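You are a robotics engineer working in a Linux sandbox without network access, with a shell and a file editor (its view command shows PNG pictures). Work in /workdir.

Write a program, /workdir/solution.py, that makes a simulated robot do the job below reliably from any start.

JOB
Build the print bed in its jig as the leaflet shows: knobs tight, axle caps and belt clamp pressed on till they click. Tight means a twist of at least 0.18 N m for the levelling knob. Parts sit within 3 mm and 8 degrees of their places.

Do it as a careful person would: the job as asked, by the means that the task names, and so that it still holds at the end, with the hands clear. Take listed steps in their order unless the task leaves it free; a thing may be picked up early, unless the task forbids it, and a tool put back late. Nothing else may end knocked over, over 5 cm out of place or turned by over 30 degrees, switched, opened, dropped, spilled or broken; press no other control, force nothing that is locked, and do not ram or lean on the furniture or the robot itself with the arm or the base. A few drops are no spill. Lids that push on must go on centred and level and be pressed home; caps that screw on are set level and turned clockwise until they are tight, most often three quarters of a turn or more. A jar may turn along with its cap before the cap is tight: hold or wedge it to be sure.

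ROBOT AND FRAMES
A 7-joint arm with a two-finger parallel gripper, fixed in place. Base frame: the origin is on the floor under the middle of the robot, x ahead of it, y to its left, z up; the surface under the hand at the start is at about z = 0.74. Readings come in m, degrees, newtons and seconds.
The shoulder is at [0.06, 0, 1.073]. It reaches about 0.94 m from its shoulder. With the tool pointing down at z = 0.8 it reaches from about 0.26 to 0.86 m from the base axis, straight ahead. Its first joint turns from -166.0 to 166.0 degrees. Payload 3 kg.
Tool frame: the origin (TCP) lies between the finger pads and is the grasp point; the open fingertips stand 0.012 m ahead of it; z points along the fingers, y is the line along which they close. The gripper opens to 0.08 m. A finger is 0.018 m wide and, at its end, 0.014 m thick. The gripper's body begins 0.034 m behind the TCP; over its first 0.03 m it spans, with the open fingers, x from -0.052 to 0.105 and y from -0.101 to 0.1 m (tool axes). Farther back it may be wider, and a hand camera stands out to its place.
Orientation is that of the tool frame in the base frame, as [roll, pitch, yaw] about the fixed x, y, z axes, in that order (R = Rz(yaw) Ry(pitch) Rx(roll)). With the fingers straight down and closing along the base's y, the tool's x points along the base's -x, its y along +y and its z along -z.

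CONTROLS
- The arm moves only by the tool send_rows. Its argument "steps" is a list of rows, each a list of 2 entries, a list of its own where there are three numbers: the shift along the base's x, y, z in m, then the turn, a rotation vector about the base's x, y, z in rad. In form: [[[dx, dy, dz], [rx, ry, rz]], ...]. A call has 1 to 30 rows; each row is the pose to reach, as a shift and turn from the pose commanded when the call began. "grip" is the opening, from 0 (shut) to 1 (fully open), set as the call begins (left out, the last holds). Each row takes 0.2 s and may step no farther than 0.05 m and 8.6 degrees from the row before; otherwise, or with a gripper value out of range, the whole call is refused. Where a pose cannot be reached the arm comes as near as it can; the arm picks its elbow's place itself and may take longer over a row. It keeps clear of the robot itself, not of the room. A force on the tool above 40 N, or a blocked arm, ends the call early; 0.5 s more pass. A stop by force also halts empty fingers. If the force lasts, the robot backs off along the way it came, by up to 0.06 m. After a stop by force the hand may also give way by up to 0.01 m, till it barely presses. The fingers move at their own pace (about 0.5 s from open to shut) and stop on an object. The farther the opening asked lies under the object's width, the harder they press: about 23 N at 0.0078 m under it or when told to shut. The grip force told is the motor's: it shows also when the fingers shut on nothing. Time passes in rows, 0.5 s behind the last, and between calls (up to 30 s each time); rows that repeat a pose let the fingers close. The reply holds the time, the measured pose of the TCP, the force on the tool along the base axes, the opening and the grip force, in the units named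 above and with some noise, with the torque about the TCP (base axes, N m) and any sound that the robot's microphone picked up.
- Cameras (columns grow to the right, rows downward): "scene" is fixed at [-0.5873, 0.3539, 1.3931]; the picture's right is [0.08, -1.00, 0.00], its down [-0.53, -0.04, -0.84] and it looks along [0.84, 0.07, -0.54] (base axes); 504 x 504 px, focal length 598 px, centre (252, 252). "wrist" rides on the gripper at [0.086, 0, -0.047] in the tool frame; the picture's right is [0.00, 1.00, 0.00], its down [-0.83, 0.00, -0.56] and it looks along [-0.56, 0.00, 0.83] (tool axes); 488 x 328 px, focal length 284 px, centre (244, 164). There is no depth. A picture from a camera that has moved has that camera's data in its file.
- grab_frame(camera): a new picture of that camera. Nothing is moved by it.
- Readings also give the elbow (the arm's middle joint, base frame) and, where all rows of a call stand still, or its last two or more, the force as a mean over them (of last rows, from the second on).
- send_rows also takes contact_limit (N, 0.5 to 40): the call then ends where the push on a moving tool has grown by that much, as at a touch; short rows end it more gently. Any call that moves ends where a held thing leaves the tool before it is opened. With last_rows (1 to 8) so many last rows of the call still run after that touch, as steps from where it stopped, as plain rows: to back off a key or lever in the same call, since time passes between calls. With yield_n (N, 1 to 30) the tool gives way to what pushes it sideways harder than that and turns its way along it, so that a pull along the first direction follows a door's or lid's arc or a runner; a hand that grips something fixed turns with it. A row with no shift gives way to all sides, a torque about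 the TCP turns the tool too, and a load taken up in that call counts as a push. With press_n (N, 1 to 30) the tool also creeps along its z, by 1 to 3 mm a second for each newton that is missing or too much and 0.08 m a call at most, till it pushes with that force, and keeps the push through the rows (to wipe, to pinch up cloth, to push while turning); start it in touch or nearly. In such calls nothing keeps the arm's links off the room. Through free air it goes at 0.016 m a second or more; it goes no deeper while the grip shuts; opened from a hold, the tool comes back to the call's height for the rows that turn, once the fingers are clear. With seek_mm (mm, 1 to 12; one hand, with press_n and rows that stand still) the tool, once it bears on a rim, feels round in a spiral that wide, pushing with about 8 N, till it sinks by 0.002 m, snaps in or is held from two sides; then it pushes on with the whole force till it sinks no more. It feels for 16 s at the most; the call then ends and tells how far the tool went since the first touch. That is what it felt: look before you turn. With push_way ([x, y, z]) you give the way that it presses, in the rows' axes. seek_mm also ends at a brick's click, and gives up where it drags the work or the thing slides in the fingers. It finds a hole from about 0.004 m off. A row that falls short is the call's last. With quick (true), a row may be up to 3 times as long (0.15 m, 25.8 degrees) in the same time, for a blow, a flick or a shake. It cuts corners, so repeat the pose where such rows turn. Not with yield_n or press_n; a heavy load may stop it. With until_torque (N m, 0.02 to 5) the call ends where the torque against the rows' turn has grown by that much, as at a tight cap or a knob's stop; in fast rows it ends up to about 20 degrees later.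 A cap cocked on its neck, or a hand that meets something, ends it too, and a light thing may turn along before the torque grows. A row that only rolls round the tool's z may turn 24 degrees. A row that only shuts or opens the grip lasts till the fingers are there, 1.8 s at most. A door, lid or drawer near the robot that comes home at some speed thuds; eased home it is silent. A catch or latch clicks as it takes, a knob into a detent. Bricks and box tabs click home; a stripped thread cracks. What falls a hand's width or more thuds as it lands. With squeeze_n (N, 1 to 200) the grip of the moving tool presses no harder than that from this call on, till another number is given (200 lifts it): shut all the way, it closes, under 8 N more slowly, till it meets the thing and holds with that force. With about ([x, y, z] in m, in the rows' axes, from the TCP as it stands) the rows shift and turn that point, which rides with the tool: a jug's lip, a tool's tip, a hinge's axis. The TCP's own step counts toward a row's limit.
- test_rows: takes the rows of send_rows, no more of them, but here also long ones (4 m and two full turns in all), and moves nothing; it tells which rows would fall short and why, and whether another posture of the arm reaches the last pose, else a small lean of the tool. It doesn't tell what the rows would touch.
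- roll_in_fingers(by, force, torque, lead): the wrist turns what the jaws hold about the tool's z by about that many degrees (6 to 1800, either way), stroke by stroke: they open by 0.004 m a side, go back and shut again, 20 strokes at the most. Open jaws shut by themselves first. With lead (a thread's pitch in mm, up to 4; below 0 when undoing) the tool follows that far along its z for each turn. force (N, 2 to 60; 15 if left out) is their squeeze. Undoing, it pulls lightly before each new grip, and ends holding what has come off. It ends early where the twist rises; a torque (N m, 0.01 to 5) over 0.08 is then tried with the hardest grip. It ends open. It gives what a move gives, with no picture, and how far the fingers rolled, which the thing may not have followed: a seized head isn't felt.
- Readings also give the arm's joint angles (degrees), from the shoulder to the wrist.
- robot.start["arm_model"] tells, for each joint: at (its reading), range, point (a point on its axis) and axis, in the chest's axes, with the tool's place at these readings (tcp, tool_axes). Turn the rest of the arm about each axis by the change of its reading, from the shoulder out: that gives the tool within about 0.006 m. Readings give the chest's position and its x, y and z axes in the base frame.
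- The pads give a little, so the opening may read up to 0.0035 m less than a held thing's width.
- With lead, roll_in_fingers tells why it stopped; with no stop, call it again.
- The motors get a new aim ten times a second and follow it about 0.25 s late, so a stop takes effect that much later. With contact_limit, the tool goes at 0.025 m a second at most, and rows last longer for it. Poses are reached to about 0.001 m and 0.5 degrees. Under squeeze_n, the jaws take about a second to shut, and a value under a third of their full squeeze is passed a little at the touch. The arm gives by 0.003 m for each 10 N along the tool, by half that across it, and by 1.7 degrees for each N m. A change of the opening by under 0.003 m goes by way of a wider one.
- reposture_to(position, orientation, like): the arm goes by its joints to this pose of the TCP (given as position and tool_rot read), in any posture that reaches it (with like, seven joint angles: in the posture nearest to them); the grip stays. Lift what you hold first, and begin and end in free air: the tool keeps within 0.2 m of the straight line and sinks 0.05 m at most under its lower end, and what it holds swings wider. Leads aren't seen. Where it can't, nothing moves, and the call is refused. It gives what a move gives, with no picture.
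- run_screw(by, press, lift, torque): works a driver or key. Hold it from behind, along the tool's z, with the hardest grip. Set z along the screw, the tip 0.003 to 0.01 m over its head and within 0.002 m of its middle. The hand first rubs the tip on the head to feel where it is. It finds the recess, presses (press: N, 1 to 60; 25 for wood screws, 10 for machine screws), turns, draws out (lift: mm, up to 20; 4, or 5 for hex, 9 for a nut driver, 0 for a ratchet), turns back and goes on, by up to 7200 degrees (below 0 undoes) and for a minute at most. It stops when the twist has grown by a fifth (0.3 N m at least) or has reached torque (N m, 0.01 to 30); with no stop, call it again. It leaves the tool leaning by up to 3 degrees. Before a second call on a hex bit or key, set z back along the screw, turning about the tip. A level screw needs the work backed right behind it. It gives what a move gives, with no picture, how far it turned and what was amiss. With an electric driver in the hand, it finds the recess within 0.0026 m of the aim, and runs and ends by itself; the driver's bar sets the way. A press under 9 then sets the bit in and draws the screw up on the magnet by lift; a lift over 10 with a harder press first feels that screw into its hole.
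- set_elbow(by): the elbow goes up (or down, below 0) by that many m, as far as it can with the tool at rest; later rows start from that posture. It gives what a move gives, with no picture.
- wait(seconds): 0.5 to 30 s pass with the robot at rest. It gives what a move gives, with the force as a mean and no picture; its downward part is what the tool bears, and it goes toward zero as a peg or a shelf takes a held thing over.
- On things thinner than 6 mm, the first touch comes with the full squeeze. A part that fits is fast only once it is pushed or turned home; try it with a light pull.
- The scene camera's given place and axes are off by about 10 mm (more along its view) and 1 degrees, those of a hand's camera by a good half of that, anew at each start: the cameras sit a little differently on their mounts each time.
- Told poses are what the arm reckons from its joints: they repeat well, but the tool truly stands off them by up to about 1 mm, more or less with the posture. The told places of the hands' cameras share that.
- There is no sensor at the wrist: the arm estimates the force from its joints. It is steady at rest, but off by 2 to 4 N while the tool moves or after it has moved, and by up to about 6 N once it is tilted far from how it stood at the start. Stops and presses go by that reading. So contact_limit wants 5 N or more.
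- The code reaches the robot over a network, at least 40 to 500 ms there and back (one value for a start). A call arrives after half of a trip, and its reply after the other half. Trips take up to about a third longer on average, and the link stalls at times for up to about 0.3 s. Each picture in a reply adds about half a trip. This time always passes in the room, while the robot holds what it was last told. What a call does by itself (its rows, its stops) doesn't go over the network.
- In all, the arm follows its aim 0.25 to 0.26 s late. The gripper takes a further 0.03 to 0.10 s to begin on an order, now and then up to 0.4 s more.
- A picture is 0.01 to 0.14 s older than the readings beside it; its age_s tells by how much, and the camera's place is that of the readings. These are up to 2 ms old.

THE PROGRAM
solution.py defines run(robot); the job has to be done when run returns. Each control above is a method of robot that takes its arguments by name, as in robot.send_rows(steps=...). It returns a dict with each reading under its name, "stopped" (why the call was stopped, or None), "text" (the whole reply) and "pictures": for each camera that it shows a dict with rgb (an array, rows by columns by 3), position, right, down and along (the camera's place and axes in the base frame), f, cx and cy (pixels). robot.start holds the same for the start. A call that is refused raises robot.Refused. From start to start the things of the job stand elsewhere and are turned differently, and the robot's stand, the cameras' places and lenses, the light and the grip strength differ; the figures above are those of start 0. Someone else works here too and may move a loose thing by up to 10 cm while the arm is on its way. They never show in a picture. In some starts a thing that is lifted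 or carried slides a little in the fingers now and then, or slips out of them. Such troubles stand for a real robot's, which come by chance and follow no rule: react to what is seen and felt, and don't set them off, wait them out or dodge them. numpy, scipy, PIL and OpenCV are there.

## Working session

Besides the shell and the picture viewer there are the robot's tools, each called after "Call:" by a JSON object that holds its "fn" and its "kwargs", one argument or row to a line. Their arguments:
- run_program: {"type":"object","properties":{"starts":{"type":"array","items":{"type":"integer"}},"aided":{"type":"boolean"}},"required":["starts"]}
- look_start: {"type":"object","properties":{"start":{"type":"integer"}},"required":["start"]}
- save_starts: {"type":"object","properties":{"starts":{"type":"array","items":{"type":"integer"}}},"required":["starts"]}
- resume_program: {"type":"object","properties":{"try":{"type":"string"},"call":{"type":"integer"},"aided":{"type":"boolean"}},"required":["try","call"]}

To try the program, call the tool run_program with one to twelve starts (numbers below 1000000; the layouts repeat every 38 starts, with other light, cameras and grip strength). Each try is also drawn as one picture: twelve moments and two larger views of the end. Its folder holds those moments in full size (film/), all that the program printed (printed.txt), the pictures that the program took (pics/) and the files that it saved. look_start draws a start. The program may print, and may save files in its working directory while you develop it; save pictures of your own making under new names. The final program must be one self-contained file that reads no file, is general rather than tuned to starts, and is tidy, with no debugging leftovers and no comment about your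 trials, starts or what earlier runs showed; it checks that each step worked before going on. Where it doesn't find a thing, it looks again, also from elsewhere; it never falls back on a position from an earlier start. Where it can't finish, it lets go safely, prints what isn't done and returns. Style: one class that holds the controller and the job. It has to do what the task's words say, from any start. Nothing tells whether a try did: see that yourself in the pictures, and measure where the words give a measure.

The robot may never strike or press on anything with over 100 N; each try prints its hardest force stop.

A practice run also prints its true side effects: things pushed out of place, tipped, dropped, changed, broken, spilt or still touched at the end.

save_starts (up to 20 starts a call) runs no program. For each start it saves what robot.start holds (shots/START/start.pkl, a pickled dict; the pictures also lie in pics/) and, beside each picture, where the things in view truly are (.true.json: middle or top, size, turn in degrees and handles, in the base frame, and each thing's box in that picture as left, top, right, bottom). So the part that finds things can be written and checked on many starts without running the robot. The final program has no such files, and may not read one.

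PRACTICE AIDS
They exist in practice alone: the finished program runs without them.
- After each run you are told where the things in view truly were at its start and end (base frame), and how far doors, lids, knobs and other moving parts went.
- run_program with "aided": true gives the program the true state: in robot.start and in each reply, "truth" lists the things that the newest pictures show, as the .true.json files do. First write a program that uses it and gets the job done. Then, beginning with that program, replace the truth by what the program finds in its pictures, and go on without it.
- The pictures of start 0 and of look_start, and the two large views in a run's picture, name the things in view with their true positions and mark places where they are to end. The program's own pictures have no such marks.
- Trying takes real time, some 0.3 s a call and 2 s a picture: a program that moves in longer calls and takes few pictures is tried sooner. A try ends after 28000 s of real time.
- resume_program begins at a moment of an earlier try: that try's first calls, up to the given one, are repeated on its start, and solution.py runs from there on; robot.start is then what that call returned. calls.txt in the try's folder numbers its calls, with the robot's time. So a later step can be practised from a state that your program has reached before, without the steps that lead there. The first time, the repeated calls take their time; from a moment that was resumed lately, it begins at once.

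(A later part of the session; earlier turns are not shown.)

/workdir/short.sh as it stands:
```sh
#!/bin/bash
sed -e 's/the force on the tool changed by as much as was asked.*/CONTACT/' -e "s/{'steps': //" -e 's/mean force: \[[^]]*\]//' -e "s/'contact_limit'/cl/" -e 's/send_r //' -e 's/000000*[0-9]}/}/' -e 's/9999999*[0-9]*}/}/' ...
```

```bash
        while self.leaflet and self.leaflet_gap(p, axes) < 0.015:
            p = p - 0.005 * turn_z(self.leaflet.yaw)[:, 1]
        self.travel(p, heading, pitch, grip=1.0)
        return self.snap()

    def look_down(self, target, distance):
        """Looks at a place on the bench, with the hand turned to suit the arm and the leaflet."""
        heading = azimuth(target)
        if self.leaflet_gap(target + UP * (distance - 0.075), hand_axes(heading)) < 0.015:
            heading = self.ahead
        pitch = np.interp(radius(target), [0.25, 0.36, 0.75, 0.87], [22, 0, 0, -16]) + 15 * (distance > 0.25)
        return self.look_at(target, distance, heading, pitch * DEG)

    def find_jig(self):
        """Finds the jig, and from views all round it how the hand's camera truly sits."""
        guess = spot_jig(make_view(self.robot.start["pictures"]["scene"]))
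        sweep = [turn_z(azimuth(self.aim[0]) + a * DEG) @ [0.55, 0, BENCH_Z] for a in (0, 35, -35, 70, -70)]
        for p in [guess[0]] * bool(guess) + sweep:
            view = self.look_at(p, 0.36, azimuth(p), 15 * DEG)
            guess = spot_jig(view)
            if guess and self.measure_jig(view, *guess):
                return
        raise Unfinished("the jig was not found")

    def measure_jig(self, view, p, yaw):
        self.bench = view.bench
        heading = azimuth(p) + wrap(yaw - azimuth(p), PI / 2)
        views = [view] + [self.look_at(p + turn_z(heading) @ [0, aside, 0], distance, heading + h * DEG, q * DEG)
                          for aside, distance, h, q in [(0, 0.25, -70, 5), (-0.08, 0.27, 0, 0), (0, 0.24, 0, 22),
                                                        (0.08, 0.27, 0, 0), (0, 0.25, 95, 5)]]

        def model(x):
            self.eye = EYE + x[4:7], MOUNT @ turn(x[7:])
            for each in views:
                self.aim_camera(each)
            return placed(JIG_BARS, x[:3], turn_z(x[3]))

        x, fit, _ = fit_outline(views, "jig", model, [p[0], p[1], BENCH_Z, heading - PI / 2] + [0] * 6,
                                (22, 14, 9, 5, 3, 2), fine=False)
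        log("jig", x * 1000, fit)  # DEV
        if fit < 0.75:
            self.eye = EYE, MOUNT
            return False
        model(x)

        def brass(frame):
            """How much the two brass blocks of the cable corner show where this frame has them."""
            blocks = np.array([[spot_on(frame, -70 + side, y, 16) for y in (86, 89, 92)] for side in (-15, 15)])
            return np.median([sample(v, v.rgb[..., 0] - v.rgb[..., 2], blocks).mean() for v in views])

        frames = [part_at("bed", x[:3], x[3] + k * PI / 2) for k in range(4)]
        log("brass", np.array([brass(f) for f in frames]))  # DEV
        self.jig = self.bed = max(frames, key=brass)
        self.level, self.ahead = x[2], x[3] + PI / 2
        self.measure_bed(views)
        return True

    def measure_bed(self, views):
        """The bed has some play in the jig."""
        hidden = placed([box(95, 107, -42, 42, 6, 15) @ turn_z(k * PI / 2).T for k in range(4)],
                        self.jig.p, turn_z(self.jig.yaw))
        for view in views:
            view.seen &= ~grown(silhouette(view, hidden + [s for m in self.mounted for s in solids_of(m)]), 3)
        bed = refine(views, self.bed, (5, 3), fine=False)
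        log("bed", local(self.jig, bed.p) * 1000, (bed.yaw - self.jig.yaw) / DEG, bed.fit)  # DEV
        if bed.fit > 0.6 and np.linalg.norm(bed.p - self.jig.p) < 0.003:
            self.bed = bed

    def measure_assembly(self):
        view = self.look_at(self.jig.p + UP * 0.02, 0.21, self.ahead, 20 * DEG)
        carriage = refine([view], self.carriage, (5, 3))
        log("carriage", local(self.jig, carriage.p) * 1000, (carriage.yaw - self.jig.yaw) / DEG, carriage.fit)  # DEV
        if carriage.fit > 0.5 and np.linalg.norm(carriage.p - self.carriage.p) < 0.003:
            self.carriage = carriage
        self.measure_bed([view])

    def find_leaflet(self):
        """The leaflet stands behind the jig, and the hand has to keep off it."""
        behind = self.jig.p + turn_z(self.ahead) @ [0.22, 0, 0]
        for distance, pitch in (0.48, 0), (0.42, 10):
            view = self.look_at(behind - turn_z(self.ahead) @ [0.02, 0, 0], distance, self.ahead, pitch * DEG)
            score, p, yaw = best_match(view, colour_mask(view, "carriage"), behind, 0.15, 0.003,
                                       leaflet_template, 0.24, self.ahead - PI / 2 + np.arange(-20, 21) * DEG)
            log("leaflet", score, local(self.jig, p) * 1000, (yaw - self.jig.yaw) / DEG)  # DEV
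            if score > 0.5:
                self.leaflet = part_at("leaflet", p, yaw)
                return
        raise Unfinished("the leaflet was not found, so the hand cannot keep clear of it")

    def on_bench(self, points):
        """Whether points lie in reach, beside the jig and not under the leaflet."""
        x, y, _ = np.moveaxis(local(self.leaflet, points), -1, 0)
        return ((abs(local(self.jig, points)[..., :2]).max(axis=-1) > 0.116)
                & ((abs(x) > LEAFLET_HALF_WIDTH) | (y < 0))
                & (np.linalg.norm((points - SHOULDER)[..., :2], axis=-1) < 0.93))

    def take_stock(self, view, kinds):
        """Notes the free bench and the loose parts that a view shows; returns those parts."""
        sheet = box(-1000 * LEAFLET_HALF_WIDTH, 1000 * LEAFLET_HALF_WIDTH, 0, 1, 0, 1000 * LEAFLET_LENGTH)
        sheet = slab_in_view(view, placed([sheet @ turn([-LEAFLET_LEAN, 0, 0]).T], self.leaflet.p,
                                          turn_z(self.leaflet.yaw))[0])
        view.seen &= ~silhouette(view, sheet)
        cells = self.cells + UP * self.level
        shown = (sample(view, view.seen, cells) > 0.99) & (np.linalg.norm(cells - view.pos, axis=-1) < 0.6)
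        self.free[shown] = ((sample(view, view.wood, cells) > 0.5) & self.on_bench(cells))[shown]
        found = [part for kind in kinds for part in spot_parts(view, kind, self.level)
                 if self.on_bench(part.p) and part.overlap > 0.55]
        for part in found:
            self.forget(part)
        self.loose += found
        return found

    def forget(self, part):
        self.loose = [other for other in self.loose
                      if other.kind != part.kind or np.linalg.norm(other.p - part.p) > 0.02]

    def survey(self, kinds, again=0):
        """Looks over the bench round the jig; a second time wider, and from other places."""
        frame = part_at("bed", self.jig.p, self.ahead - PI / 2)
        targets = [spot_on(frame, *at) for at in [(-400, 100), (-360, -100), (0, -120), (0, 130), (340, -100),
                                                  (360, 140)]]
        if again:
            targets = [np.r_[SHOULDER[:2], self.level] + turn_z(azimuth(frame.p) + a * DEG) @ [r, 0, 0]
                       for r, angles in [(0.38, (80, 40, 0, -40, -80)), (0.7, (-60, -36, -12, 12, 36, 60))]
                       for a in np.add(angles, 10 * (again - 1))]
        for target in targets:
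            pitch = np.clip((0.72 - radius(target)) * 80, 0, 25) * DEG
            self.take_stock(self.look_at(target, 0.36, azimuth(target), pitch), kinds)

    def find(self, kind):
        """A loose part of a kind, and the close view that shows it."""
        ruled_out = []
        for again in range(3):
            while len(ruled_out) < 30:
                known = [part for part in self.loose if part.kind == kind
                         and all(np.linalg.norm(part.p - p) > 0.015 for p in ruled_out)]
                if not known:
                    break
                guess = min(known, key=lambda part: np.linalg.norm(part.p - self.jig.p))
                self.forget(guess)
                view = self.look_down(guess.p, 0.26 if kind == "carriage" else 0.16)
                found = self.take_stock(view, [kind])
                for part in found:
                    if np.linalg.norm(part.p - guess.p) < 0.035:
                        close = close_fit(view, part)
                        log("seen", kind, close.p * 1000, close.yaw / DEG, part.overlap, close.fit)  # DEV
                        if close.fit > 0.7:
                            return close, view
                        ruled_out.append(part.p)
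                ruled_out.append(guess.p)
                self.take_stock(self.look_down(guess.p, 0.32), [kind])
            if again < 2:
                ruled_out = []
                self.survey([kind], again + 1)
        raise Unfinished(f"no loose {kind} was found")

    # ------------------------------------------------------------ taking parts

    def facing(self, p, heading):
        """The heading or, if the wrist cannot turn that far at p, its opposite."""
        return heading if wrist_allows(p, heading) else heading + PI

    def grasps(self, part, rough):
        """Ways to grip a part: upright and fit to mount it, or rough, just to shift it."""
        kind, p = part.kind, part.p
        width, tip = KINDS[kind].width, KINDS[kind].tip
        turns = np.arange(0, 360, 15)
        if kind == "knob":
            turns = turns[1::2]
        elif kind == "carriage" and rough:
            p, width, tip = min((spot_on(part, *at) for at in AXLES), key=radius), 5, 18
        elif kind in KEYED:
            turns = [0, 90, 180, 270] if rough else [0, 180]
        if kind == "guide":
            p = spot_on(part, 0, 12)
            if not rough:
                turns = [0 if wrist_allows(spot_on(self.bed, *STUDS[0]), self.bed.yaw + PI / 2) else 180]
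        for angle in turns:
            heading = part.yaw + PI / 2 + angle * DEG
            across = {"guide": 19, "clamp": 36}.get(kind, width) if angle % 180 else width
            for pitch in np.array([0, 8, 16, 24, 32, -8] if rough else [0]) * DEG:
                rise = tip / 1000 + FINGERTIP * np.cos(pitch) + 0.008 * abs(np.sin(pitch)) - 0.001 * rough
                yield SimpleNamespace(p=p + turn_z(heading) @ [0.005 * np.sin(pitch), 0, rise], heading=heading,
                                      pitch=pitch, width=across / 1000, rough=rough)

    def arm_allows(self, grasp):
        axes = hand_axes(grasp.heading, grasp.pitch)
        hand = HAND @ axes.T + grasp.p
        pegs = [(at, STUD_TOP, 0.024) for at in STUDS] + [(at, CAP_TOP, 0.018) for at in AXLES if self.carriage]
        for at, top, reach in pegs:
            peg = spot_on(self.bed, *at, top)
            if ((np.linalg.norm((hand - peg)[:, :2], axis=1) < reach) & (hand[:, 2] < peg[2] + 0.001)).any():
                return False
        lifted = min(span(grasp.p + UP * rise, axes) for rise in (0, 0.04, 0.07))
        return (wrist_allows(grasp.p, grasp.heading) and self.leaflet_gap(grasp.p, axes) > 0.008
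                and lifted > SHORTEST_SPAN and span(grasp.p, axes) < LONGEST_SPAN
                and hand[:, 2].min() > self.level + 0.018)

    def plan_grasp(self, view, part):
        """The grasp that leaves the fingers most room; a rough one only if no other will do."""
        cells = grid(0.08, 0.001) + part.p + UP * 0.008
        own = grown(silhouette(view, solids_of(part)), 7)
        clear = (sample(view, view.wood | own | ~view.seen, cells, 1.0) > 0.5) & self.on_bench(cells)
        clear = cv2.morphologyEx(clear.astype(np.uint8), cv2.MORPH_CLOSE, np.ones((3, 3), np.uint8))
        room = cv2.distanceTransform(clear, cv2.DIST_L2, 5) / 1000
        options = [grasp for rough in (False, True) for grasp in self.grasps(part, rough) if self.arm_allows(grasp)]
        for grasp in options:
            inner, lean = 500 * grasp.width + 2, 18 * np.tan(grasp.pitch)
            finger = slab(-9 + min(lean, 0), 9 + max(lean, 0), inner, inner + 18, 0, 3)
            points = np.vstack([finger, finger * [1, -1, 1]]) @ turn_z(grasp.heading).T + grasp.p - cells[0, 0]
            grasp.room = 0.01 if part.kind == "carriage" else map_coordinates(room, 1000 * points.T[1::-1], order=1).min()
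            failures = sum(np.linalg.norm(grasp.p - p) < 0.01 and abs(wrap(grasp.heading - heading, PI)) < 25 * DEG
                           for p, heading in self.blocked)
            grasp.score = (min(grasp.room, 0.006) / 0.006 + 4 * (grasp.room > 0.001) - 2 * grasp.rough - 3 * failures
                           - 0.15 * abs(wrap(grasp.heading - azimuth(grasp.p))) - abs(grasp.pitch))
        if not options:
            self.forget(part)
            raise Setback(f"the hand cannot get at the {part.kind}")
        return max(options, key=lambda grasp: grasp.score)

    def take(self, part, grasp):
        log("grasp", part.kind, "rough" * grasp.rough, round(radius(grasp.p), 3), round(wrap(grasp.heading - azimuth(grasp.p)) / DEG), round(grasp.pitch / DEG), grasp.room, self.leaflet_gap(grasp.p, hand_axes(grasp.heading, grasp.pitch)))  # DEV
        gap = 0.01 if grasp.room > 0.003 else 0.007
        self.travel(grasp.p + UP * 0.032, grasp.heading, grasp.pitch, grip=(grasp.width + gap) / OPENING)
        self.move(grasp.p, step=0.005, contact_limit=10)
        if np.linalg.norm(self.pose()[0] - grasp.p) > 0.0025:
            self.blocked.append((grasp.p, grasp.heading))
            raise Setback(f"the fingers met something on their way to the {part.kind}")
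        self.grip(0)
        width = self.state["gripper_width"]
        if not grasp.width - 0.004 < width < grasp.width + 0.003:
            self.grip(max(width, grasp.width) + gap)
            raise Setback(f"the fingers missed the {part.kind}")
        self.forget(part)
        p, axes = self.pose()
        big = part.kind == "carriage"
        self.load = SimpleNamespace(kind=part.kind, p=axes.T @ (part.p - p), axes=axes.T @ turn_z(part.yaw),
                                    width=width, hang=p[2] - part.p[2] + 0.004 * big, reach=0.11 if big else 0.04,
                                    origin=part)
        if not grasp.rough:
            self.load.p[1] = 0
            shift, twist, fit = self.see_load()
            log("held", part.kind, self.load.p * 1000, shift * 1000, twist / DEG, fit, width)  # DEV
            if fit > 0.5:
                self.load.p, self.load.axes = self.load.p + shift, turn_z(twist) @ self.load.axes

    def see_load(self):
        """How far the thing in the fingers looks shifted and twisted from where it should be."""
        view, load = self.snap(), self.load
        kind = "bearing" if load.kind == "roller" else load.kind

        def model(x):
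            return placed(SHAPES[kind], view.tcp + view.tool @ (load.p + [x[0], x[1], 0]),
                          view.tool @ turn_z(x[2]) @ load.axes)

        spread = np.array([0.01, 0.001, 0.02 if kind in KEYED else 0.002])
        fits = [fit_outline([view], kind, model, [x, 0, 0], (5, 3), spread)[:2] for x in (0, 0.003, -0.003)]
        x, fit = max(fits, key=lambda each: each[1] - 20 * abs(each[0][0]))
        return np.array([x[0], x[1], 0]), x[2], fit

    def let_go(self):
        """Opens the fingers a little and draws them off upward."""
        width, self.load = self.load.width, None
        self.grip(width + 0.008)
        self.move(self.pose()[0] + UP * 0.05, step=0.012)

    def free_spot(self):
        room = cv2.distanceTransform(self.free.astype(np.uint8), cv2.DIST_L2, 5) * MAP_CELL
        cells = self.cells + UP * self.level
        distance = np.linalg.norm((cells - SHOULDER)[..., :2], axis=-1)
        handy = ((distance > 0.38) & (distance < 0.72) & (local(self.leaflet, cells)[..., 1] < -0.11)
                 & (abs(local(self.jig, cells)[..., :2]).max(axis=-1) > 0.17))
        score = handy * (10 + 20 * np.minimum(room, 0.05) - np.linalg.norm(cells - self.aim[0], axis=-1))
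        spot = cells[np.unravel_index(score.argmax(), score.shape)]
        self.free &= np.linalg.norm(cells - spot, axis=-1) > 0.02
        return spot

    def put_down(self):
        """Sets the load on a free spot of the bench, turned so that it is easy to take again."""
        load, (heading, pitch) = self.load, self.attitude()
        yaw = np.arctan2(*(self.aim[1] @ load.axes)[1::-1, 0])
        if load.kind == "carriage":
            spot, by = load.origin.p, load.origin.yaw - yaw
        else:
            spot = self.free_spot()
            turns = azimuth(spot) - azimuth(self.aim[0]) + np.arange(-180, 180, 15) * DEG
            turns = [by for by in turns if wrist_allows(spot, heading + by)
                     and (load.kind != "guide" or abs(wrap(yaw + by + PI / 2 - azimuth(spot) - PI / 4)) < 130 * DEG)]
            by = min(turns, key=lambda by: abs(wrap(by)))
        at = spot - hand_axes(heading + by, pitch) @ load.p
        self.travel(at + UP * 0.03, heading + by, pitch)
        self.move(at - UP * 0.003, step=0.003, contact_limit=8)
        self.loose.append(part_at(load.kind, spot))
        self.let_go()

    def drag(self):
        """Draws the carriage over the bench, by the clearest way that brings it within easy reach."""
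        part = self.load.origin
        cells = self.cells + UP * self.level
        x, y, _ = np.moveaxis(local(part, cells), -1, 0)
        others = cells[~self.free & ~carriage_covers(x, y, 0.012) & (np.hypot(x, y) < 0.25)]

        def cost(way):
            goal = part_at("carriage", part.p + way, part.yaw)
            swept = sum(carriage_covers(*local(part, others - way * t).T[:2], 0.005).sum() for t in (0.35, 0.7, 1))
            easy = any(self.arm_allows(grasp) for grasp in self.grasps(goal, False))
            return swept + 300 * np.linalg.norm(way) + 2000 * max(0, radius(goal.p) - 0.76) + 500 * (not easy)

        way = min((turn_z(azimuth(part.p) + a * DEG) @ [-length, 0, 0] for a in range(-75, 76, 15)
                   for length in (0.04, 0.07, 0.1)), key=cost)
        log("drag", way * 1000, cost(way))  # DEV
        self.move(self.aim[0] + way, step=0.005, contact_limit=15)
        self.aim = self.pose()
        self.loose.append(part_at("carriage", part.p + way))
        self.let_go()

    def fetch(self, kind):
        """Ends with a part of the kind in the fingers, ready to be mounted."""
        for _ in range(4):
            self.raise_elbow()
            part, view = self.find(kind)
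            grasp = self.plan_grasp(view, part)
            self.take(part, grasp)
            if not grasp.rough:
                return
            if kind == "carriage":
                self.drag()
            else:
                self.put_down()
        raise Setback(f"the {kind} could not be brought within easy reach")

    # ------------------------------------------------------------ mounting parts

    def place_of(self, kind, at):
        base = self.carriage if kind in ("clamp", "roller", "cap") else self.bed
        return part_at(kind, np.r_[spot_on(base, *at)[:2], self.level + KINDS[kind].seat / 1000], base.yaw)

    def check_hold(self):
        shift, twist, fit = self.see_load()
        log("hold", self.load.kind, shift * 1000, twist / DEG, fit)  # DEV
        if fit < 0.4 or np.linalg.norm(shift) > (0.0012 if self.load.kind in KEYED else 0.0028):
            raise Setback(f"the {self.load.kind} slid in the fingers")

    def insert(self, place):
        """Lowers the load over its stud or axle, or into its slot, till it bears."""
        kind, load = place.kind, self.load
        heading = self.facing(place.p, place.yaw + (PI if kind in ("roller", "cap") else PI / 2))
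        if kind in KEYED:
            yaw = np.arctan2(*(hand_axes(heading) @ load.axes)[1::-1, 0])
            heading += wrap(place.yaw - yaw, SYMMETRY[kind])
        axes = hand_axes(heading)
        seated = place.p - axes @ load.p
        entry = (KINDS[kind].entry - KINDS[kind].seat) / 1000

        def height():
            return self.pose()[0][2] - seated[2]

        def lower(start):
            self.move(start + UP * (entry + 0.005), step=0.004, contact_limit=8)
            self.move(start - UP * 0.003, step=0.003, contact_limit=8)
            log("lowered", kind, (self.pose()[0] - seated) * 1000)  # DEV
            return height() < entry - 0.004

        self.travel(seated + UP * (entry + 0.012), heading)
        for aside in (0, 1.3, -1.3, 2.6, -2.6) if kind == "guide" else (0, 0):
            self.check_hold()
            if lower(seated + axes[:, 0] * aside / 1000):
                break
            if kind != "guide":
                self.press(10, seek_mm=5)
                log("sought", kind, (self.pose()[0] - seated) * 1000)  # DEV
                if height() < entry - 0.004:
                    break
            self.move(self.aim[0] + UP * 0.01, step=0.005)
        else:
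            raise Setback(f"the {kind} did not go on")
        if kind in ("clamp", "cap"):
            for force in 18, 28:
                self.press(force)
                if self.latched:
                    break
        elif kind != "knob" and height() > 0.002:
            self.press(10)
        log("inserted", kind, (self.pose()[0] - seated) * 1000, self.latched)  # DEV

    def twist(self):
        """Turns the knob between the fingers on, and measures the twist that it bears."""
        self.grip(0)
        p, axes = self.aim
        self.follow([(p, turn_z(-k * DEG) @ axes) for k in range(2, 26, 2)], until_torque=TWIST_WANTED)
        self.aim = self.pose()
        held = np.mean([self.note(self.robot.wait(seconds=0.5))["ft_torque"][2] for _ in range(2)])
        self.grip(0.058)
        free = np.mean([self.note(self.robot.wait(seconds=0.5))["ft_torque"][2] for _ in range(2)])
        log("twist", held, free)  # DEV
        return held - free

    def tighten(self, place):
        p, axes = self.pose()
        centre = np.r_[(p + axes @ self.load.p)[:2], place.p[2] + FINGERTIP + 0.002]
        turns_left = (THREAD_START - KINDS["knob"].seat) / THREAD_LEAD
        self.load = None
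        self.grip(0.058)
        while turns_left > -4:
            self.move(centre, hand_axes(self.attitude()[0]), step=0.003)
            reply = self.note(self.robot.roll_in_fingers(by=720 if turns_left > 0.5 else 360, force=15,
                                                         torque=TWIST_WANTED, lead=THREAD_LEAD))
            self.aim = self.pose()
            turns_left -= max(reply["fingers rolled"], 90) / 360
            if reply["stopped"] or turns_left < -0.7:
                self.raise_elbow()
                heading = unwound(centre, self.attitude()[0])
                for each in np.linspace(heading, unwound(centre, self.ahead), 3)[1:]:
                    self.move(centre, hand_axes(each))
                if self.twist() >= TWIST_ENOUGH:
                    self.move(centre + UP * 0.05, step=0.012)
                    log("turns left", turns_left)  # DEV
                    return
        raise Unfinished("a knob does not get tight")

    def sits(self, place):
        """Whether the picture from just above a place shows its part on the seat."""
        view = self.snap()
        kind = "bearing" if place.kind == "roller" else place.kind
        seen = refine([view], part_at(kind, place.p, place.yaw), (6, 4), spread=(0.0003, 0.0003, 0.01))
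        shape = silhouette(view, solids_of(seen)) & view.seen
        share = colour_mask(view, place.kind)[shape].mean()
        log("sits", kind, local(place, seen.p) * 1000, seen.fit, seen.shown, share)  # DEV
        return True

    def mount(self, kind, at):
        for _ in range(8):
            try:
                if self.load:
                    self.put_down()
                self.fetch(kind)
                place, self.latched = self.place_of(kind, at), False
                self.insert(place)
                if kind == "knob":
                    self.tighten(place)
                else:
                    self.let_go()
                if self.sits(place):
                    self.mounted.append(place)
                    return
            except Setback as setback:
                print(f"Trying again: {setback}.")
                log("SETBACK", setback)  # DEV
        raise Unfinished(f"the {kind} could not be mounted")

    def run(self):
        try:
            self.find_jig()
            self.find_leaflet()
            self.survey(list(KINDS))
            log("stock", sorted((p.kind, round(p.overlap, 2)) for p in self.loose))  # DEV
            for kind, at in STEPS:
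                self.mount(kind, at)
                if kind == "carriage":
                    self.carriage = self.mounted[-1]
                if kind in ("carriage", "knob"):
                    self.measure_assembly()
            print("The print bed is built.")
        except (Unfinished, Setback) as reason:
            print(f"Stopped: {reason}. Not done:", ", ".join(kind for kind, _ in STEPS[len(self.mounted):]))
        if self.load:
            self.put_down()
        self.look_at(self.jig.p + UP * 0.02, 0.25, self.ahead, 10 * DEG)
E
python - <<'E'
s=open('/workdir/vis.py').read()
s=s.replace('from types import SimpleNamespace\n','import re\nfrom collections import namedtuple\nfrom types import SimpleNamespace\n')
s+='''

def close_fit(view, part):
    """The exact place of a part that was spotted in a close view."""
    if part.kind == "guide":
        fits = [refine([view], part_at("guide", spot_on(part, 0, y), part.yaw + by))
                for by in (0, PI) for y in (-3, 0, 3)]
        return max(fits, key=lambda each: each.fit)
    close = refine([view], part)
    if part.kind == "roller":
        close.fit = min(close.fit, refine([view], part_at("bearing", close.p), (3,), (1e-4, 1e-4, 1e-6)).fit)
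    return close
'''
open('/workdir/vis.py','w').write(s)
s=open('/workdir/ctl.py').read()
a=s.index('        sheet = box(-1000'); b=s.index('        cells = self.cells + UP * self.level\n        shown')
s=s[:a]+'''        sheet = LEAFLET @ turn_z(self.leaflet.yaw).T + self.leaflet.p
        sheet = sheet[(sheet - view.pos) @ view.axes[:, 2] > 0.05]
        if len(sheet) > 2:
            view.seen &= ~silhouette(view, [sheet])
'''+s[b:]
a=s.index('def slab('); b=s.index('EYE = ')
slab=s[a:b]; s=s[:a]+s[b:]
open('/workdir/ctl.py','w').write(s)
v=open('/workdir/vis.py').read()
v=v.replace('def placed(',slab+'def placed(')
v=v.replace('LEAFLET_LENGTH = 0.305\n','')
v=v.replace('SHAPES = {','LEAFLET = slab(-212.5, 212.5, 0, 305, 0, 20) @ turn([PI / 2 - LEAFLET_LEAN, 0, 0]).T\nSHAPES = {')
open('/workdir/vis.py','w').write(v)
E
cat > dev.py <<'E'


import pickle as _pk, time as _time, traceback as _tb
np.set_printoptions(suppress=True, precision=2, linewidth=200)
_F = open("log.txt", "w")
def log(*a):
    print(*[round(float(x), 3) if isinstance(x, (float, np.floating)) else x for x in a], file=_F, flush=True)
class _Proxy:
    def __init__(s, r): s.r = r; s.start = r.start; s.Refused = r.Refused; s.n = 0; s.last = r.start; s.pics = []; s.b = None; s.states = {}
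    def __getattr__(s, name):
        f = getattr(s.r, name)
        def call(**k):
            r = f(**k); s.n += 1
            kk = {a: (round(b, 2) if a != "steps" and not isinstance(b, (str, list)) else b if a != "steps" else (len(b), np.round(np.array(b[-1][0]) * 1000, 1).tolist())) for a, b in k.items()}
            if "position" in r:
                s.last = r
                extra = [l for l in r["text"].split("\n") if l.split(":")[0] not in ("time_s", "position", "tool_rot", "ft_force", "ft_torque", "gripper_width", "grasp_force", "joint angles", "elbow", "chest position", "chest axes", "joints allow a turn about the tool's z of", "mean force")]
                log(f"  #{s.n} t{r['time_s']:.0f} {name[:6]} {kk} -> {r['position']} F{r['ft_force']} Tz{r['ft_torque'][2]} w{r['gripper_width']} J{[round(j) for j in r['joint angles']]}", *extra)
            if name == "grab_frame":
                log(f"  #{s.n} picture {len(s.pics)}")
                pic = dict(list(r["pictures"].values())[0]); pic["rgb"] = cv2.imencode(".png", pic["rgb"])[1]
                s.pics.append(dict(n=s.n, pic=pic, state={a: s.last[a] for a in ("position", "tool_rot", "gripper_width")}, truth=r.get("truth"),
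                                   load=_pk.loads(_pk.dumps(s.b.load)), done=len(s.b.mounted)))
                s.states[s.n] = _pk.dumps({k: v for k, v in vars(s.b).items() if k not in ("robot", "state", "cells", "free")})
            return r
        return call
def run(robot):
    p = _Proxy(robot); t = _time.time(); b = None
    try:
        p.b = b = Builder(p)
        main(b)
    except Exception:
        log(_tb.format_exc()); print(_tb.format_exc()[-400:])
    finally:
        _pk.dump(dict(pics=p.pics, states=p.states, free=b.free, b={k: v for k, v in vars(b).items() if k not in ("robot", "state", "cells", "free")}), open("pics.pkl", "wb"))
        log("real", _time.time() - t, "cpu", _time.process_time())
E
echo 'def main(b): b.run()' > exp.py
sed -i "s/e=D\['pics'\]\[i\]; v=make_view(e\['pic'\],B.bench)/e=D['pics'][i]; pic=dict(e['pic'])\n        if pic['rgb'].ndim<3: pic['rgb']=cv2.imdecode(pic['rgb'],1)\n        v=make_view(pic,B.bench); v.load=e.get('load'); v.truth=e.get('truth')/" devutil.py
cat vis.py ctl.py dev.py exp.py > solution.py; cat > t10.py <<'E'
from devutil import *
import time
B,V,D=loadrun('008_start0')
for i,k in((6,'guide'),(9,'guide')):
    v=V(i); t=time.time()
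    for p in spot_parts(v,k,B.level): c=close_fit(v,p); print(c.p*1000,c.yaw/DEG,c.fit,p.overlap,time.time()-t)
print(LEAFLET[[0,-1]])
E
python t10.py
```

```text
[  8.02 651.35 740.05] 187.4503515559045 1.0 0.8871445497630331 0.18381237983703613
[ 36.38 644.33 740.05] 101.09049435373046 1.0 0.8316647264260768 0.17983603477478027
[[-0.21  0.    0.  ]
 [ 0.21  0.15  0.26]]
```

Call:
{"fn": "run_program", "kwargs": {
  "starts": [0,1,3],
  "aided": true
}}

```text
start 0: the program ran to its end; ended at 874 s after 344 calls; force stops 0; side effects: none; picture: runs/011_start0/film.png
truly, at the start (base frame, m): cable guide middle [0.008, 0.651, 0.748], turned -173.0 degrees; long spacer middle [0.25, 0.221, 0.749], turned 15.0 degrees; long spacer middle [0.091, 0.389, 0.749], turned 160.0 degrees; long spacer middle [0.204, 0.281, 0.749], turned 150.0 degrees; short spacer middle [0.101, 0.449, 0.747], turned 71.0 degrees; bed carriage middle [0.174, 0.558, 0.755], turned -149.0 degrees; rail roller middle [0.727, 0.355, 0.745], turned -81.0 degrees; rail roller middle [0.571, 0.315, 0.745], turned 126.0 degrees; rail roller middle [0.175, 0.308, 0.745], turned -128.0 degrees; rail roller middle [0.42, 0.264, 0.745], turned 39.0 degrees; levelling knob middle [0.413, 0.062, 0.745], turned -144.0 degrees; axle cap middle [0.707, 0.224, 0.747], turned 107.0 degrees; levelling knob middle [0.399, 0.174, 0.745], turned 123.0 degrees; axle cap middle [0.574, 0.139, 0.747], turned -55.0 degrees; levelling knob middle [0.486, 0.189, 0.745], turned 58.0 degrees; axle cap middle [0.365, 0.22, 0.747], turned -57.0 degrees
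truly, at the end (base frame, m): cable guide middle [0.36, 0.515, 0.758], turned -46.0 degrees; long spacer middle [0.352, 0.31, 0.759], turned 31.0 degrees; long spacer middle [0.253, 0.409, 0.759], turned 115.0 degrees; long spacer middle [0.452, 0.408, 0.759], turned 91.0 degrees; short spacer middle [0.352, 0.508, 0.761], turned 22.0 degrees; bed carriage middle [0.353, 0.409, 0.783], turned 135.0 degrees; rail roller middle [0.727, 0.355, 0.745], turned -81.0 degrees; rail roller middle [0.571, 0.315, 0.745], turned 126.0 degrees; rail roller middle [0.175, 0.308, 0.745], turned -128.0 degrees; rail roller middle [0.42, 0.264, 0.745], turned 39.0 degrees; levelling knob middle [0.413, 0.062, 0.745], turned -144.0 degrees; axle cap middle [0.707, 0.224, 0.747], turned 107.0 degrees; levelling knob middle [0.352, 0.508, 0.777], turned 57.0 degrees; axle cap middle [0.574, 0.139, 0.747], turned -55.0 degrees; levelling knob middle [0.486, 0.189, 0.745], turned 58.0 degrees; axle cap middle [0.365, 0.22, 0.747], turned -57.0 degrees
Trying again: the fingers missed the long spacer.
Trying again: the arm did not get where it was sent.
Stopped: a knob does not get tight. Not done: knob, knob, knob, knob, clamp, roller, roller, roller, roller, cap, cap, cap, cap

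start 1: the program ran to its end; ended at 801 s after 302 calls; force stops 0; side effects: none; picture: runs/011_start1/film.png
truly, at the start (base frame, m): cable guide middle [0.551, 0.596, 0.748], turned 121.0 degrees; long spacer middle [0.787, 0.254, 0.749], turned -106.0 degrees; long spacer middle [0.528, 0.373, 0.749], turned -127.0 degrees; long spacer middle [0.451, 0.263, 0.749], turned -20.0 degrees; short spacer middle [0.663, 0.418, 0.747], turned -87.0 degrees; bed carriage middle [0.73, 0.534, 0.755], turned -97.0 degrees; rail roller middle [0.508, -0.023, 0.745], turned -59.0 degrees; rail roller middle [0.48, -0.165, 0.745], turned 137.0 degrees; rail roller middle [0.655, 0.021, 0.745], turned 64.0 degrees; rail roller middle [0.466, 0.086, 0.745], turned 2.0 degrees; levelling knob middle [0.794, 0.179, 0.745], turned -127.0 degrees; axle cap middle [0.443, 0.167, 0.747], turned 72.0 degrees; levelling knob middle [0.761, -0.079, 0.745], turned -95.0 degrees; axle cap middle [0.496, 0.189, 0.747], turned 88.0 degrees; levelling knob middle [0.618, -0.081, 0.745], turned -43.0 degrees; axle cap middle [0.432, 0.214, 0.747], turned -45.0 degrees
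truly, at the end (base frame, m): cable guide middle [0.718, 0.26, 0.758], turned -90.0 degrees; long spacer middle [0.708, 0.12, 0.759], turned -121.0 degrees; long spacer middle [0.567, 0.259, 0.759], turned -171.0 degrees; long spacer middle [0.568, 0.119, 0.759], turned -51.0 degrees; bed carriage middle [0.638, 0.189, 0.783], turned -90.0 degrees; rail roller middle [0.508, -0.023, 0.745], turned -59.0 degrees; rail roller middle [0.48, -0.165, 0.745], turned 137.0 degrees; rail roller middle [0.655, 0.021, 0.745], turned 64.0 degrees; rail roller middle [0.466, 0.086, 0.745], turned 2.0 degrees; levelling knob middle [0.708, 0.26, 0.777], turned 131.0 degrees; axle cap middle [0.443, 0.167, 0.747], turned 72.0 degrees; levelling knob middle [0.761, -0.079, 0.745], turned -95.0 degrees; axle cap middle [0.496, 0.189, 0.747], turned 88.0 degrees; levelling knob middle [0.618, -0.081, 0.745], turned -43.0 degrees; axle cap middle [0.432, 0.214, 0.747], turned -45.0 degrees; levelling knob middle [0.814, -0.243, 0.745], turned 105.0 degrees
Stopped: a knob does not get tight. Not done: knob, knob, knob, knob, clamp, roller, roller, roller, roller, cap, cap, cap, cap

start 3: the program ran to its end; ended at 829 s after 315 calls; force stops 0; side effects: none; picture: runs/011_start3/film.png
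truly, at the start (base frame, m): cable guide middle [0.12, 0.819, 0.748], turned 75.0 degrees; long spacer middle [0.485, 0.288, 0.749], turned -47.0 degrees; long spacer middle [0.241, 0.441, 0.749], turned 98.0 degrees; long spacer middle [0.331, 0.501, 0.749], turned 166.0 degrees; short spacer middle [0.499, 0.609, 0.747], turned 16.0 degrees; bed carriage middle [0.312, 0.695, 0.755], turned -114.0 degrees; rail roller middle [0.284, 0.263, 0.745], turned -169.0 degrees; rail roller middle [0.366, 0.2, 0.745], turned 29.0 degrees; rail roller middle [0.622, 0.414, 0.745], turned -2.0 degrees; rail roller middle [0.649, 0.113, 0.745], turned 60.0 degrees; levelling knob middle [0.534, 0.537, 0.745], turned 96.0 degrees; axle cap middle [0.274, 0.363, 0.747], turned 170.0 degrees; levelling knob middle [0.526, 0.126, 0.745], turned 98.0 degrees; axle cap middle [0.486, 0.046, 0.747], turned -60.0 degrees; levelling knob middle [0.661, 0.222, 0.745], turned -102.0 degrees; axle cap middle [0.699, 0.038, 0.747], turned -69.0 degrees
truly, at the end (base frame, m): cable guide middle [0.43, 0.515, 0.758], turned -45.0 degrees; long spacer middle [0.522, 0.409, 0.759], turned 43.0 degrees; long spacer middle [0.324, 0.409, 0.759], turned 69.0 degrees; long spacer middle [0.424, 0.31, 0.759], turned 98.0 degrees; bed carriage middle [0.423, 0.409, 0.783], turned 135.0 degrees; rail roller middle [0.284, 0.263, 0.745], turned -169.0 degrees; rail roller middle [0.366, 0.2, 0.745], turned 29.0 degrees; rail roller middle [0.622, 0.414, 0.745], turned -2.0 degrees; rail roller middle [0.649, 0.113, 0.745], turned 60.0 degrees; levelling knob middle [0.423, 0.508, 0.777], turned 3.0 degrees; axle cap middle [0.274, 0.363, 0.747], turned 170.0 degrees; levelling knob middle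 [0.526, 0.126, 0.745], turned 98.0 degrees; axle cap middle [0.486, 0.046, 0.747], turned -60.0 degrees; levelling knob middle [0.661, 0.222, 0.745], turned -102.0 degrees; axle cap middle [0.699, 0.038, 0.747], turned -69.0 degrees; levelling knob middle [0.619, 0.285, 0.745], turned 122.0 degrees
Trying again: the long spacer slid in the fingers.
Stopped: a knob does not get tight. Not done: knob, knob, knob, knob, clamp, roller, roller, roller, roller, cap, cap, cap, cap
```

```bash
cd /workdir && ./short.sh runs/011_start0/log.txt | grep -v picture | awk '!/^  #/' | cut -c1-200 | grep -v stock; ./short.sh runs/011_start0/log.txt | grep -E "roll_i|until_t|wait" | head -24| sed 's/-> \[[^]]*\]//' | cut -c1-220
```

```text
jig [ 351.78  408.79  740.03 -783.9    -1.86    3.36    6.77   -3.37   -3.46   10.77] 1.0
brass [99.64 25.98 10.66 18.25]
bed [ 0.13  0.03 -0.  ] -0.043 0.9
leaflet 0.872 [-125.15  222.31    0.  ] 0.0
seen guide [  7.88 651.44 740.03] 187.305 0.889 1.0
grasp guide  0.642 -177 0 0.053 0.227
held guide [12.09  0.   19.45] [ 0.25 -0.03  0.  ] 0.068 0.769 0.021
hold guide [ 0.06 -0.03  0.  ] -0.264 0.827
lowered guide [-0.12  0.39 36.52]
hold guide [ 0.01 -0.    0.  ] -0.165 0.864
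lowered guide [-0.42 -0.91  0.12]
inserted guide [-0.42 -0.91  0.12] False
sits guide [-0.44  0.94  0.18] 0.73 1.0 0.795
seen short spacer [100.46 449.28 740.03] 0.0 0.954 0.964
grasp short spacer  0.451 5 0 0.009 0.291
held short spacer [-0.08  0.   14.97] [-0.43  0.24  0.  ] 0.001 0.635 0.015
hold short spacer [ 0.16 -0.54  0.  ] 0.001 0.693
lowered short spacer [-0.42  0.61 -0.6 ]
inserted short spacer [-0.42  0.61 -0.6 ] False
sits short spacer [-0.1  -0.12 -0.27] 0.971 1.0 0.875
seen long spacer [250.4  220.73 740.03] 0.0 0.956 0.948
grasp long spacer rough 0.292 -4 8 0.031 0.395
seen long spacer [203.87 281.01 740.03] 0.0 0.974 0.949
grasp long spacer  0.316 42 0 0.009 0.333
held long spacer [ 0.07  0.   16.97] [0.27 0.08 0.  ] -0.002 0.827 0.015
hold long spacer [0.01 0.01 0.  ] -0.002 0.864
lowered long spacer [-0.48 -0.08 36.2 ]
sought long spacer [-0.08 -1.48 -0.1 ]
inserted long spacer [-0.08 -1.48 -0.1 ] False
sits long spacer [ 0.86 -1.33  0.43] 0.92 1.0 0.849
seen long spacer [451.82 124.23 740.03] -0.0 0.97 0.984
grasp long spacer  0.411 -3 0 0.018 0.287
SETBACK the fingers missed the long spacer
seen long spacer [361.52 126.85 740.03] 0.0 0.956 0.933
grasp long spacer  0.327 7 0 0.019 0.368
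held long spacer [ 0.3   0.   16.47] [ 0.1  -0.04  0.  ] 0.002 0.765 0.015
hold long spacer [ 0.21 -0.03  0.  ] 0.001 0.778
lowered long spacer [ 0.19 -0.64 36.1 ]
sought long spacer [-0.31 -1.24 -0.3 ]
inserted long spacer [-0.31 -1.24 -0.3 ] False
sits long spacer [ 0.96 -1.11  0.35] 0.947 1.0 0.845
SETBACK the arm did not get where it was sent
seen long spacer [ 91.28 388.97 740.03] -0.0 0.957 0.984
grasp long spacer  0.39 5 0 0.021 0.342
held long spacer [-0.2   0.   17.17] [0.33 0.18 0.  ] 0.001 0.72 0.015
hold long spacer [ 0.17 -0.14  0.  ] 0.002 0.841
lowered long spacer [ 0.19 -0.01 36.8 ]
sought long spacer [-0.01 -0.01 -0.1 ]
inserted long spacer [-0.01 -0.01 -0.1 ] False
sits long spacer [ 0.2  -0.21  0.2 ] 0.946 1.0 0.862
seen carriage [173.8  557.69 740.03] 30.784 0.902 0.986
grasp carriage  0.569 42 0 0.01 0.162
held carriage [ 0.12  0.   17.97] [-0.03 -0.22  0.  ] 0.312 0.852 0.02
hold carriage [0.14 0.2  0.  ] -0.223 0.887
lowered carriage [ 0.5   0.06 -0.1 ]
inserted carriage [ 0.5   0.06 -0.1 ] False
sits carriage [0.41 0.04 0.06] 0.919 0.711 0.992
carriage [ 0.06  0.14 28.  ] 0.427 0.981
bed [ 0.25 -0.17 -0.  ] 0.193 0.929
seen knob [398.63 173.51 740.03] 2.828 0.956 0.975
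grasp knob  0.38 -9 0 0.006 0.292
held knob [-0.42  0.   14.98] [-0.36  0.05  0.  ] -0.015 0.799 0.043
hold knob [ 0.11 -0.09  0.  ] -0.016 0.77
lowered knob [-0.24  0.1   4.6 ]
inserted knob [-0.24  0.1   4.6 ] False
twist -0.085 -0.085
twist -0.11 0.075
twist -0.17 -0.06
twist -0.165 -0.08
twist -0.22 -0.065
twist -0.17 -0.07
twist -0.135 -0.025
twist -0.105 -0.075
twist -0.145 -0.08
twist -0.195 -0.045
twist 0.045 -0.025
twist -0.035 -0.015
twist -0.19 -0.055
twist -0.125 -0.08
twist -0.125 -0.005
real 983.177 cpu 8.1
  #173 t382 roll_i {'by': 720, 'force': 15, 'torque': 0.3, 'lead': 0.8}  F[-1.0, 1.2, -0.9] Tz-0.05 w0.0658 J[55, 34, 5, 118, -7, 29, 20] fingers rolled: 720.0 strokes: 6
  #175 t438 roll_i {'by': 720, 'force': 15, 'torque': 0.3, 'lead': 0.8}  F[0.9, 0.8, -0.3] Tz-0.1 w0.0645 J[123, 70, -68, 112, 78, 63, 119] fingers rolled: 720.0 strokes: 7
  #177 t501 roll_i {'by': 720, 'force': 15, 'torque': 0.3, 'lead': 0.8}  F[-0.5, 0.4, 0.5] Tz-0.06 w0.0665 J[64, 34, -3, 118, 2, 28, -19] fingers rolled: 720.0 strokes: 6
  #179 t517 roll_i {'by': 360, 'force': 15, 'torque': 0.3, 'lead': 0.8}  F[0.1, 0.8, 0.2] Tz-0.03 w0.0658 J[58, 33, 2, 118, -2, 29, -28] fingers rolled: 37.0 strokes: 2 stopped: the twist at the wrist rose to the torque 
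  #183 t524 (12, [0.0, 0.0, 0.0]), 'until_torque': 0.3}  F[0.1, 1.9, -0.1] Tz-0.18 w0.0426 J[68, 34, -7, 118, 8, 29, 15] stopped in row 4: the torque grew by the amount asked; the commanded pose is now the measured one
  #184 t525 wait {'seconds': 0.5}  F[-0.9, 1.3, -0.3] Tz-0.04 w0.0426 J[68, 34, -7, 118, 8, 29, 15]
  #185 t526 wait {'seconds': 0.5}  F[-0.2, 2.4, -0.4] Tz-0.13 w0.0426 J[68, 34, -7, 118, 8, 29, 15]
  #187 t529 wait {'seconds': 0.5}  F[0.2, 1.2, -0.8] Tz-0.09 w0.0576 J[68, 34, -7, 118, 8, 29, 15]
  #188 t530 wait {'seconds': 0.5}  F[0.2, 1.3, -0.6] Tz-0.08 w0.0576 J[68, 34, -7, 118, 8, 29, 15]
  #190 t543 roll_i {'by': 360, 'force': 15, 'torque': 0.3, 'lead': 0.8}  F[0.4, 1.2, -1.5] Tz-0.14 w0.065 J[68, 34, -8, 118, 9, 28, 21] fingers rolled: 1.0 strokes: 2 stopped: the twist at the wrist rose to the torque as
  #194 t548 (12, [0.0, 0.0, 0.0]), 'until_torque': 0.3}  F[-0.8, 1.7, -1.4] Tz-0.12 w0.0429 J[66, 34, -6, 118, 6, 28, 12] stopped in row 2: the torque grew by the amount asked; the commanded pose is now the measured one
  #195 t549 wait {'seconds': 0.5}  F[-0.6, 2.7, -1.6] Tz-0.09 w0.0429 J[66, 34, -6, 118, 6, 28, 11]
  #196 t550 wait {'seconds': 0.5}  F[-0.6, 3.0, -1.3] Tz-0.13 w0.0429 J[66, 34, -6, 118, 6, 28, 11]
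  #198 t553 wait {'seconds': 0.5}  F[0.2, 2.4, -1.8] Tz0.06 w0.0579 J[66, 34, -6, 118, 6, 28, 11]
  #199 t554 wait {'seconds': 0.5}  F[0.1, 2.0, -1.8] Tz0.09 w0.0579 J[66, 34, -6, 118, 6, 28, 11]
  #201 t568 roll_i {'by': 360, 'force': 15, 'torque': 0.3, 'lead': 0.8}  F[-0.6, 0.9, -0.1] Tz-0.02 w0.0658 J[68, 34, -7, 118, 8, 29, 21] fingers rolled: 1.0 strokes: 2 stopped: the twist at the wrist rose to the torque 
  #205 t573 (12, [0.0, 0.0, 0.0]), 'until_torque': 0.3}  F[0.5, -1.2, 0.2] Tz-0.39 w0.0429 J[66, 33, -5, 118, 6, 28, 13] stopped in row 2: the torque grew by the amount asked; the commanded pose is now the measured one
  #206 t574 wait {'seconds': 0.5}  F[1.2, -0.2, 0.1] Tz-0.09 w0.0429 J[66, 33, -5, 118, 6, 28, 12]
  #207 t575 wait {'seconds': 0.5}  F[1.2, -0.1, -0.7] Tz-0.25 w0.0429 J[66, 33, -5, 118, 6, 28, 12]
  #209 t578 wait {'seconds': 0.5}  F[1.3, 2.0, -0.2] Tz-0.05 w0.0579 J[65, 33, -5, 118, 6, 28, 12]
  #210 t579 wait {'seconds': 0.5}  F[1.4, 2.2, -0.4] Tz-0.07 w0.0579 J[65, 33, -5, 118, 6, 28, 12]
  #212 t592 roll_i {'by': 360, 'force': 15, 'torque': 0.3, 'lead': 0.8}  F[0.2, 0.6, -0.7] Tz-0.1 w0.0658 J[68, 34, -7, 118, 8, 29, 24] fingers rolled: 1.0 strokes: 2 stopped: the twist at the wrist rose to the torque as
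  #216 t597 (12, [0.0, 0.0, 0.0]), 'until_torque': 0.3}  F[0.1, 2.6, -1.1] Tz-0.16 w0.0429 J[65, 33, -4, 118, 5, 28, 14] stopped in row 3: the torque grew by the amount asked; the commanded pose is now the measured one
  #217 t598 wait {'seconds': 0.5}  F[-0.7, 2.3, -0.3] Tz-0.16 w0.0429 J[65, 33, -4, 118, 5, 28, 13]
```

```bash
cd /workdir && ./short.sh runs/011_start0/log.txt | grep -B3 -A2 "did not get" | cut -c1-330; for s in 1 3; do echo == $s; ./short.sh runs/011_start$s/log.txt | grep -E "^(grasp .*rough|held|hold|lowered|sought|sits|SETB|drag|brass|bed|carr|leaf)" | sed 's/ spacer//; s/  */ /g; s/\[ /[/g; s/ \]/]/g; s/ -\?0\.\]/]/g' | tr '\n' ';' | cut -c1-2600; echo; done; grep stock runs/011_start3/log.txt | sed 's/np.float64//g'
```

```text
  #105 picture 33
sits long spacer [ 0.96 -1.11  0.35] 0.947 1.0 0.845
  #106 t214 (20, [-557.0, -35.8, 207.1]), 'grip': 1.0} -> [-0.1049, 0.2795, 0.9862] F[-1.3, 1.3, -1.7] Tz-0.14 w0.08 J[0, 38, 122, 149, -27, 77, 27] out of reach, approached as far as the arm can: row 15 (row 15: the arm would meet the robot's body; short by 0.028 m and 4.0 degrees)
SETBACK the arm did not get where it was sent
  #107 t215 set_el {'by': 0.15} -> [-0.1047, 0.2796, 0.9861] F[-1.8, 1.1, -1.3] Tz-0.1 w0.08 J[0, 38, 122, 149, -27, 77, 27] out of reach, approached as far as the arm can: row 1
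  #108 t218 (8, [-100.2, -6.5, 37.0]), 'grip': 1.0} -> [-0.2047, 0.2729, 1.0233] F[-2.4, 1.4, -2.1] Tz-0.1 w0.08 J[40, 53, 106, 132, -37, 96, 37]
== 1
brass [101.26 25.97 9.14 16.92];bed [0.12 0.01] 0.003 0.893;leaflet 0.884 [-102.02 208.17] 0.0;held guide [11.79 0. 19.49] [-0.39 0.31] -0.885 0.754 0.021;hold guide [-0.03 0.08] -0.01 0.807;lowered guide [0.45 0.29 -0.04];sits guide [-0.05 0.72 -1.32] 0.884 1.0 0.835;held short [-0.05 0. 14.55] [0.41 0.51] -0.0 0.757 0.014;hold short [-0.07 0.04] 0.001 0.699;lowered short [0.28 -0.06 -0.2];sits short [0.13 0.07 0.33] 0.971 1.0 0.855;held long [0.42 0. 16.75] [0.18 0.67] 0.0 0.844 0.015;hold long [-0.03 -0.11] 0.0 0.865;lowered long [0.01 0.29 36.3];sought long [-0.29 -0.71];sits long [0.86 -0.46 0.29] 0.944 1.0 0.847;held long [0.1 0. 17.45] [0.22 0.66] -0.002 0.88 0.015;hold long [0.2 -0.03] -0.002 0.911;lowered long [0.48 -0.08 -0.2];sits long [0.35 -0.22 0.39] 0.958 1.0 0.825;held long [-0.16 0. 16.55] [0.59 0.61] -0.0 0.851 0.015;hold long [0.16 0.14] 0.0 0.904;lowered long [0.51 -0.33 36.8];sought long [-1.29 -0.23 0.1];sits long [0.63 -1.78 0.46] 0.944 1.0 0.85;grasp carriage rough 0.815 136 16 0.01 0.104;drag [-78.12 -62.42] 30.0;held carriage [-0.14 0. 18.45] [-0.38 0.44] 0.051 0.924 0.02;hold carriage [-0.08 0.04] -0.043 0.898;lowered carriage [0.34 0.39 -0.2];sits carriage [-0.18 -0.12 0.67] 0.907 0.743 0.984;carriage [-0.09 0.49 28.] 0.055 0.979;bed [0.34 -0.25] 0.172 0.929;held knob [0.32 0. 14.85] [1.27 0.81] -0.016 0.692 0.043;hold knob [-1.7 -0.33] 0.017 0.655;lowered knob [-0.39 0.25 14.1];sought knob [-0.89 0.35 4.8];

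== 3
brass [98.05 24.64 6.82 17.61];bed [0.15 0.02] -0.003 0.878;leaflet 0.87 [59.47 240.99] 0.0;grasp guide rough 0.823 168 16 0.015 0.231;held guide [12.2 0. 19.47] [0.21 -0.02] -0.398 0.861 0.021;hold guide [-0.03 0.06] 0.108 0.831;lowered guide [-0.18 0.29 -0.2];sits guide [-0.3 2.12 0.74] 0.693 1.0 0.79;held short [-0.31 0. 14.87] [0.11 0.64] 0.001 0.783 0.015;hold short [0.03 -0.15] 0.001 0.797;lowered short [0.19 0.81 -0.4];sits short [0.01 -0. 0.25] 0.925 1.0 0.857;held long [0.03 0. 16.87] [-4.49 0.65] -0.002 0.672 0.015;hold long [5.22 -0.11] 0.0 0.75;SETBACK the long slid in the fingers;held long [0.3 0. 16.77] [0.71 -0.07] 0.002 0.571 0.015;hold long [0.03 0.4] 0.002 0.779;lowered long [0.28 0.27 37.7];sought long [-0.72 -0.03 0.3];sits long [-0.78 -0.69 0.83] 0.959 1.0 0.829;held long [0.28 0. 17.27] [0.16 0.71] 0.0 0.766 0.015;hold long [0.2 -0.03] 0.0 0.701;lowered long [0.47 -0.32 37.6];sought long [-1.33 -1.12 -0.3];sits long [0.39 -1.78 0.43] 0.945 1.0 0.843;held long [-0.04 0. 17.37] [0.59 0.01] 0.001 0.737 0.015;hold long [0.16 0.18] 0.001 0.671;lowered long [-0.27 0.18];sits long [-0.41 -0.36 0.65] 0.958 1.0 0.805;held carriage [0.51 0. 18.27] [0.14 0.09] 0.09 0.825 0.02;hold carriage [0.22 -0.08] -0.124 0.898;lowered carriage [1.02 0.21 -0.3];sits carriage [0.6 0.09 0.32] 0.886 0.692 0.983;carriage [0.31 0.79 28.] 0.093 0.979;bed [0.52 0.09] -0.016 0.794;held knob [0.09 0. 14.87] [0.1 0.11] 0.006 0.791 0.043;hold knob [0.02 -0.01] 0.003 0.837;lowered knob [-0.14 -0.04 4.6];

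stock [('cap', (0.7)), ('cap', (0.73)), ('cap', (0.74)), ('cap', (0.77)), ('cap', (0.77)), ('cap', (0.85)), ('cap', (0.87)), ('carriage', 0.67), ('clamp', (0.92)), ('guide', (0.69)), ('knob', (0.87)), ('knob', (0.94)), ('knob', (0.95)), ('knob', (0.96)), ('long spacer', (0.74)), ('long spacer', (0.81)), ('long spacer', (0.93)), ('roller', (0.64)), ('roller', (0.7)), ('roller', (0.82)), ('roller', (0.86)), ('roller', (0.87)), ('roller', (0.96)), ('short spacer', (0.87))]
```

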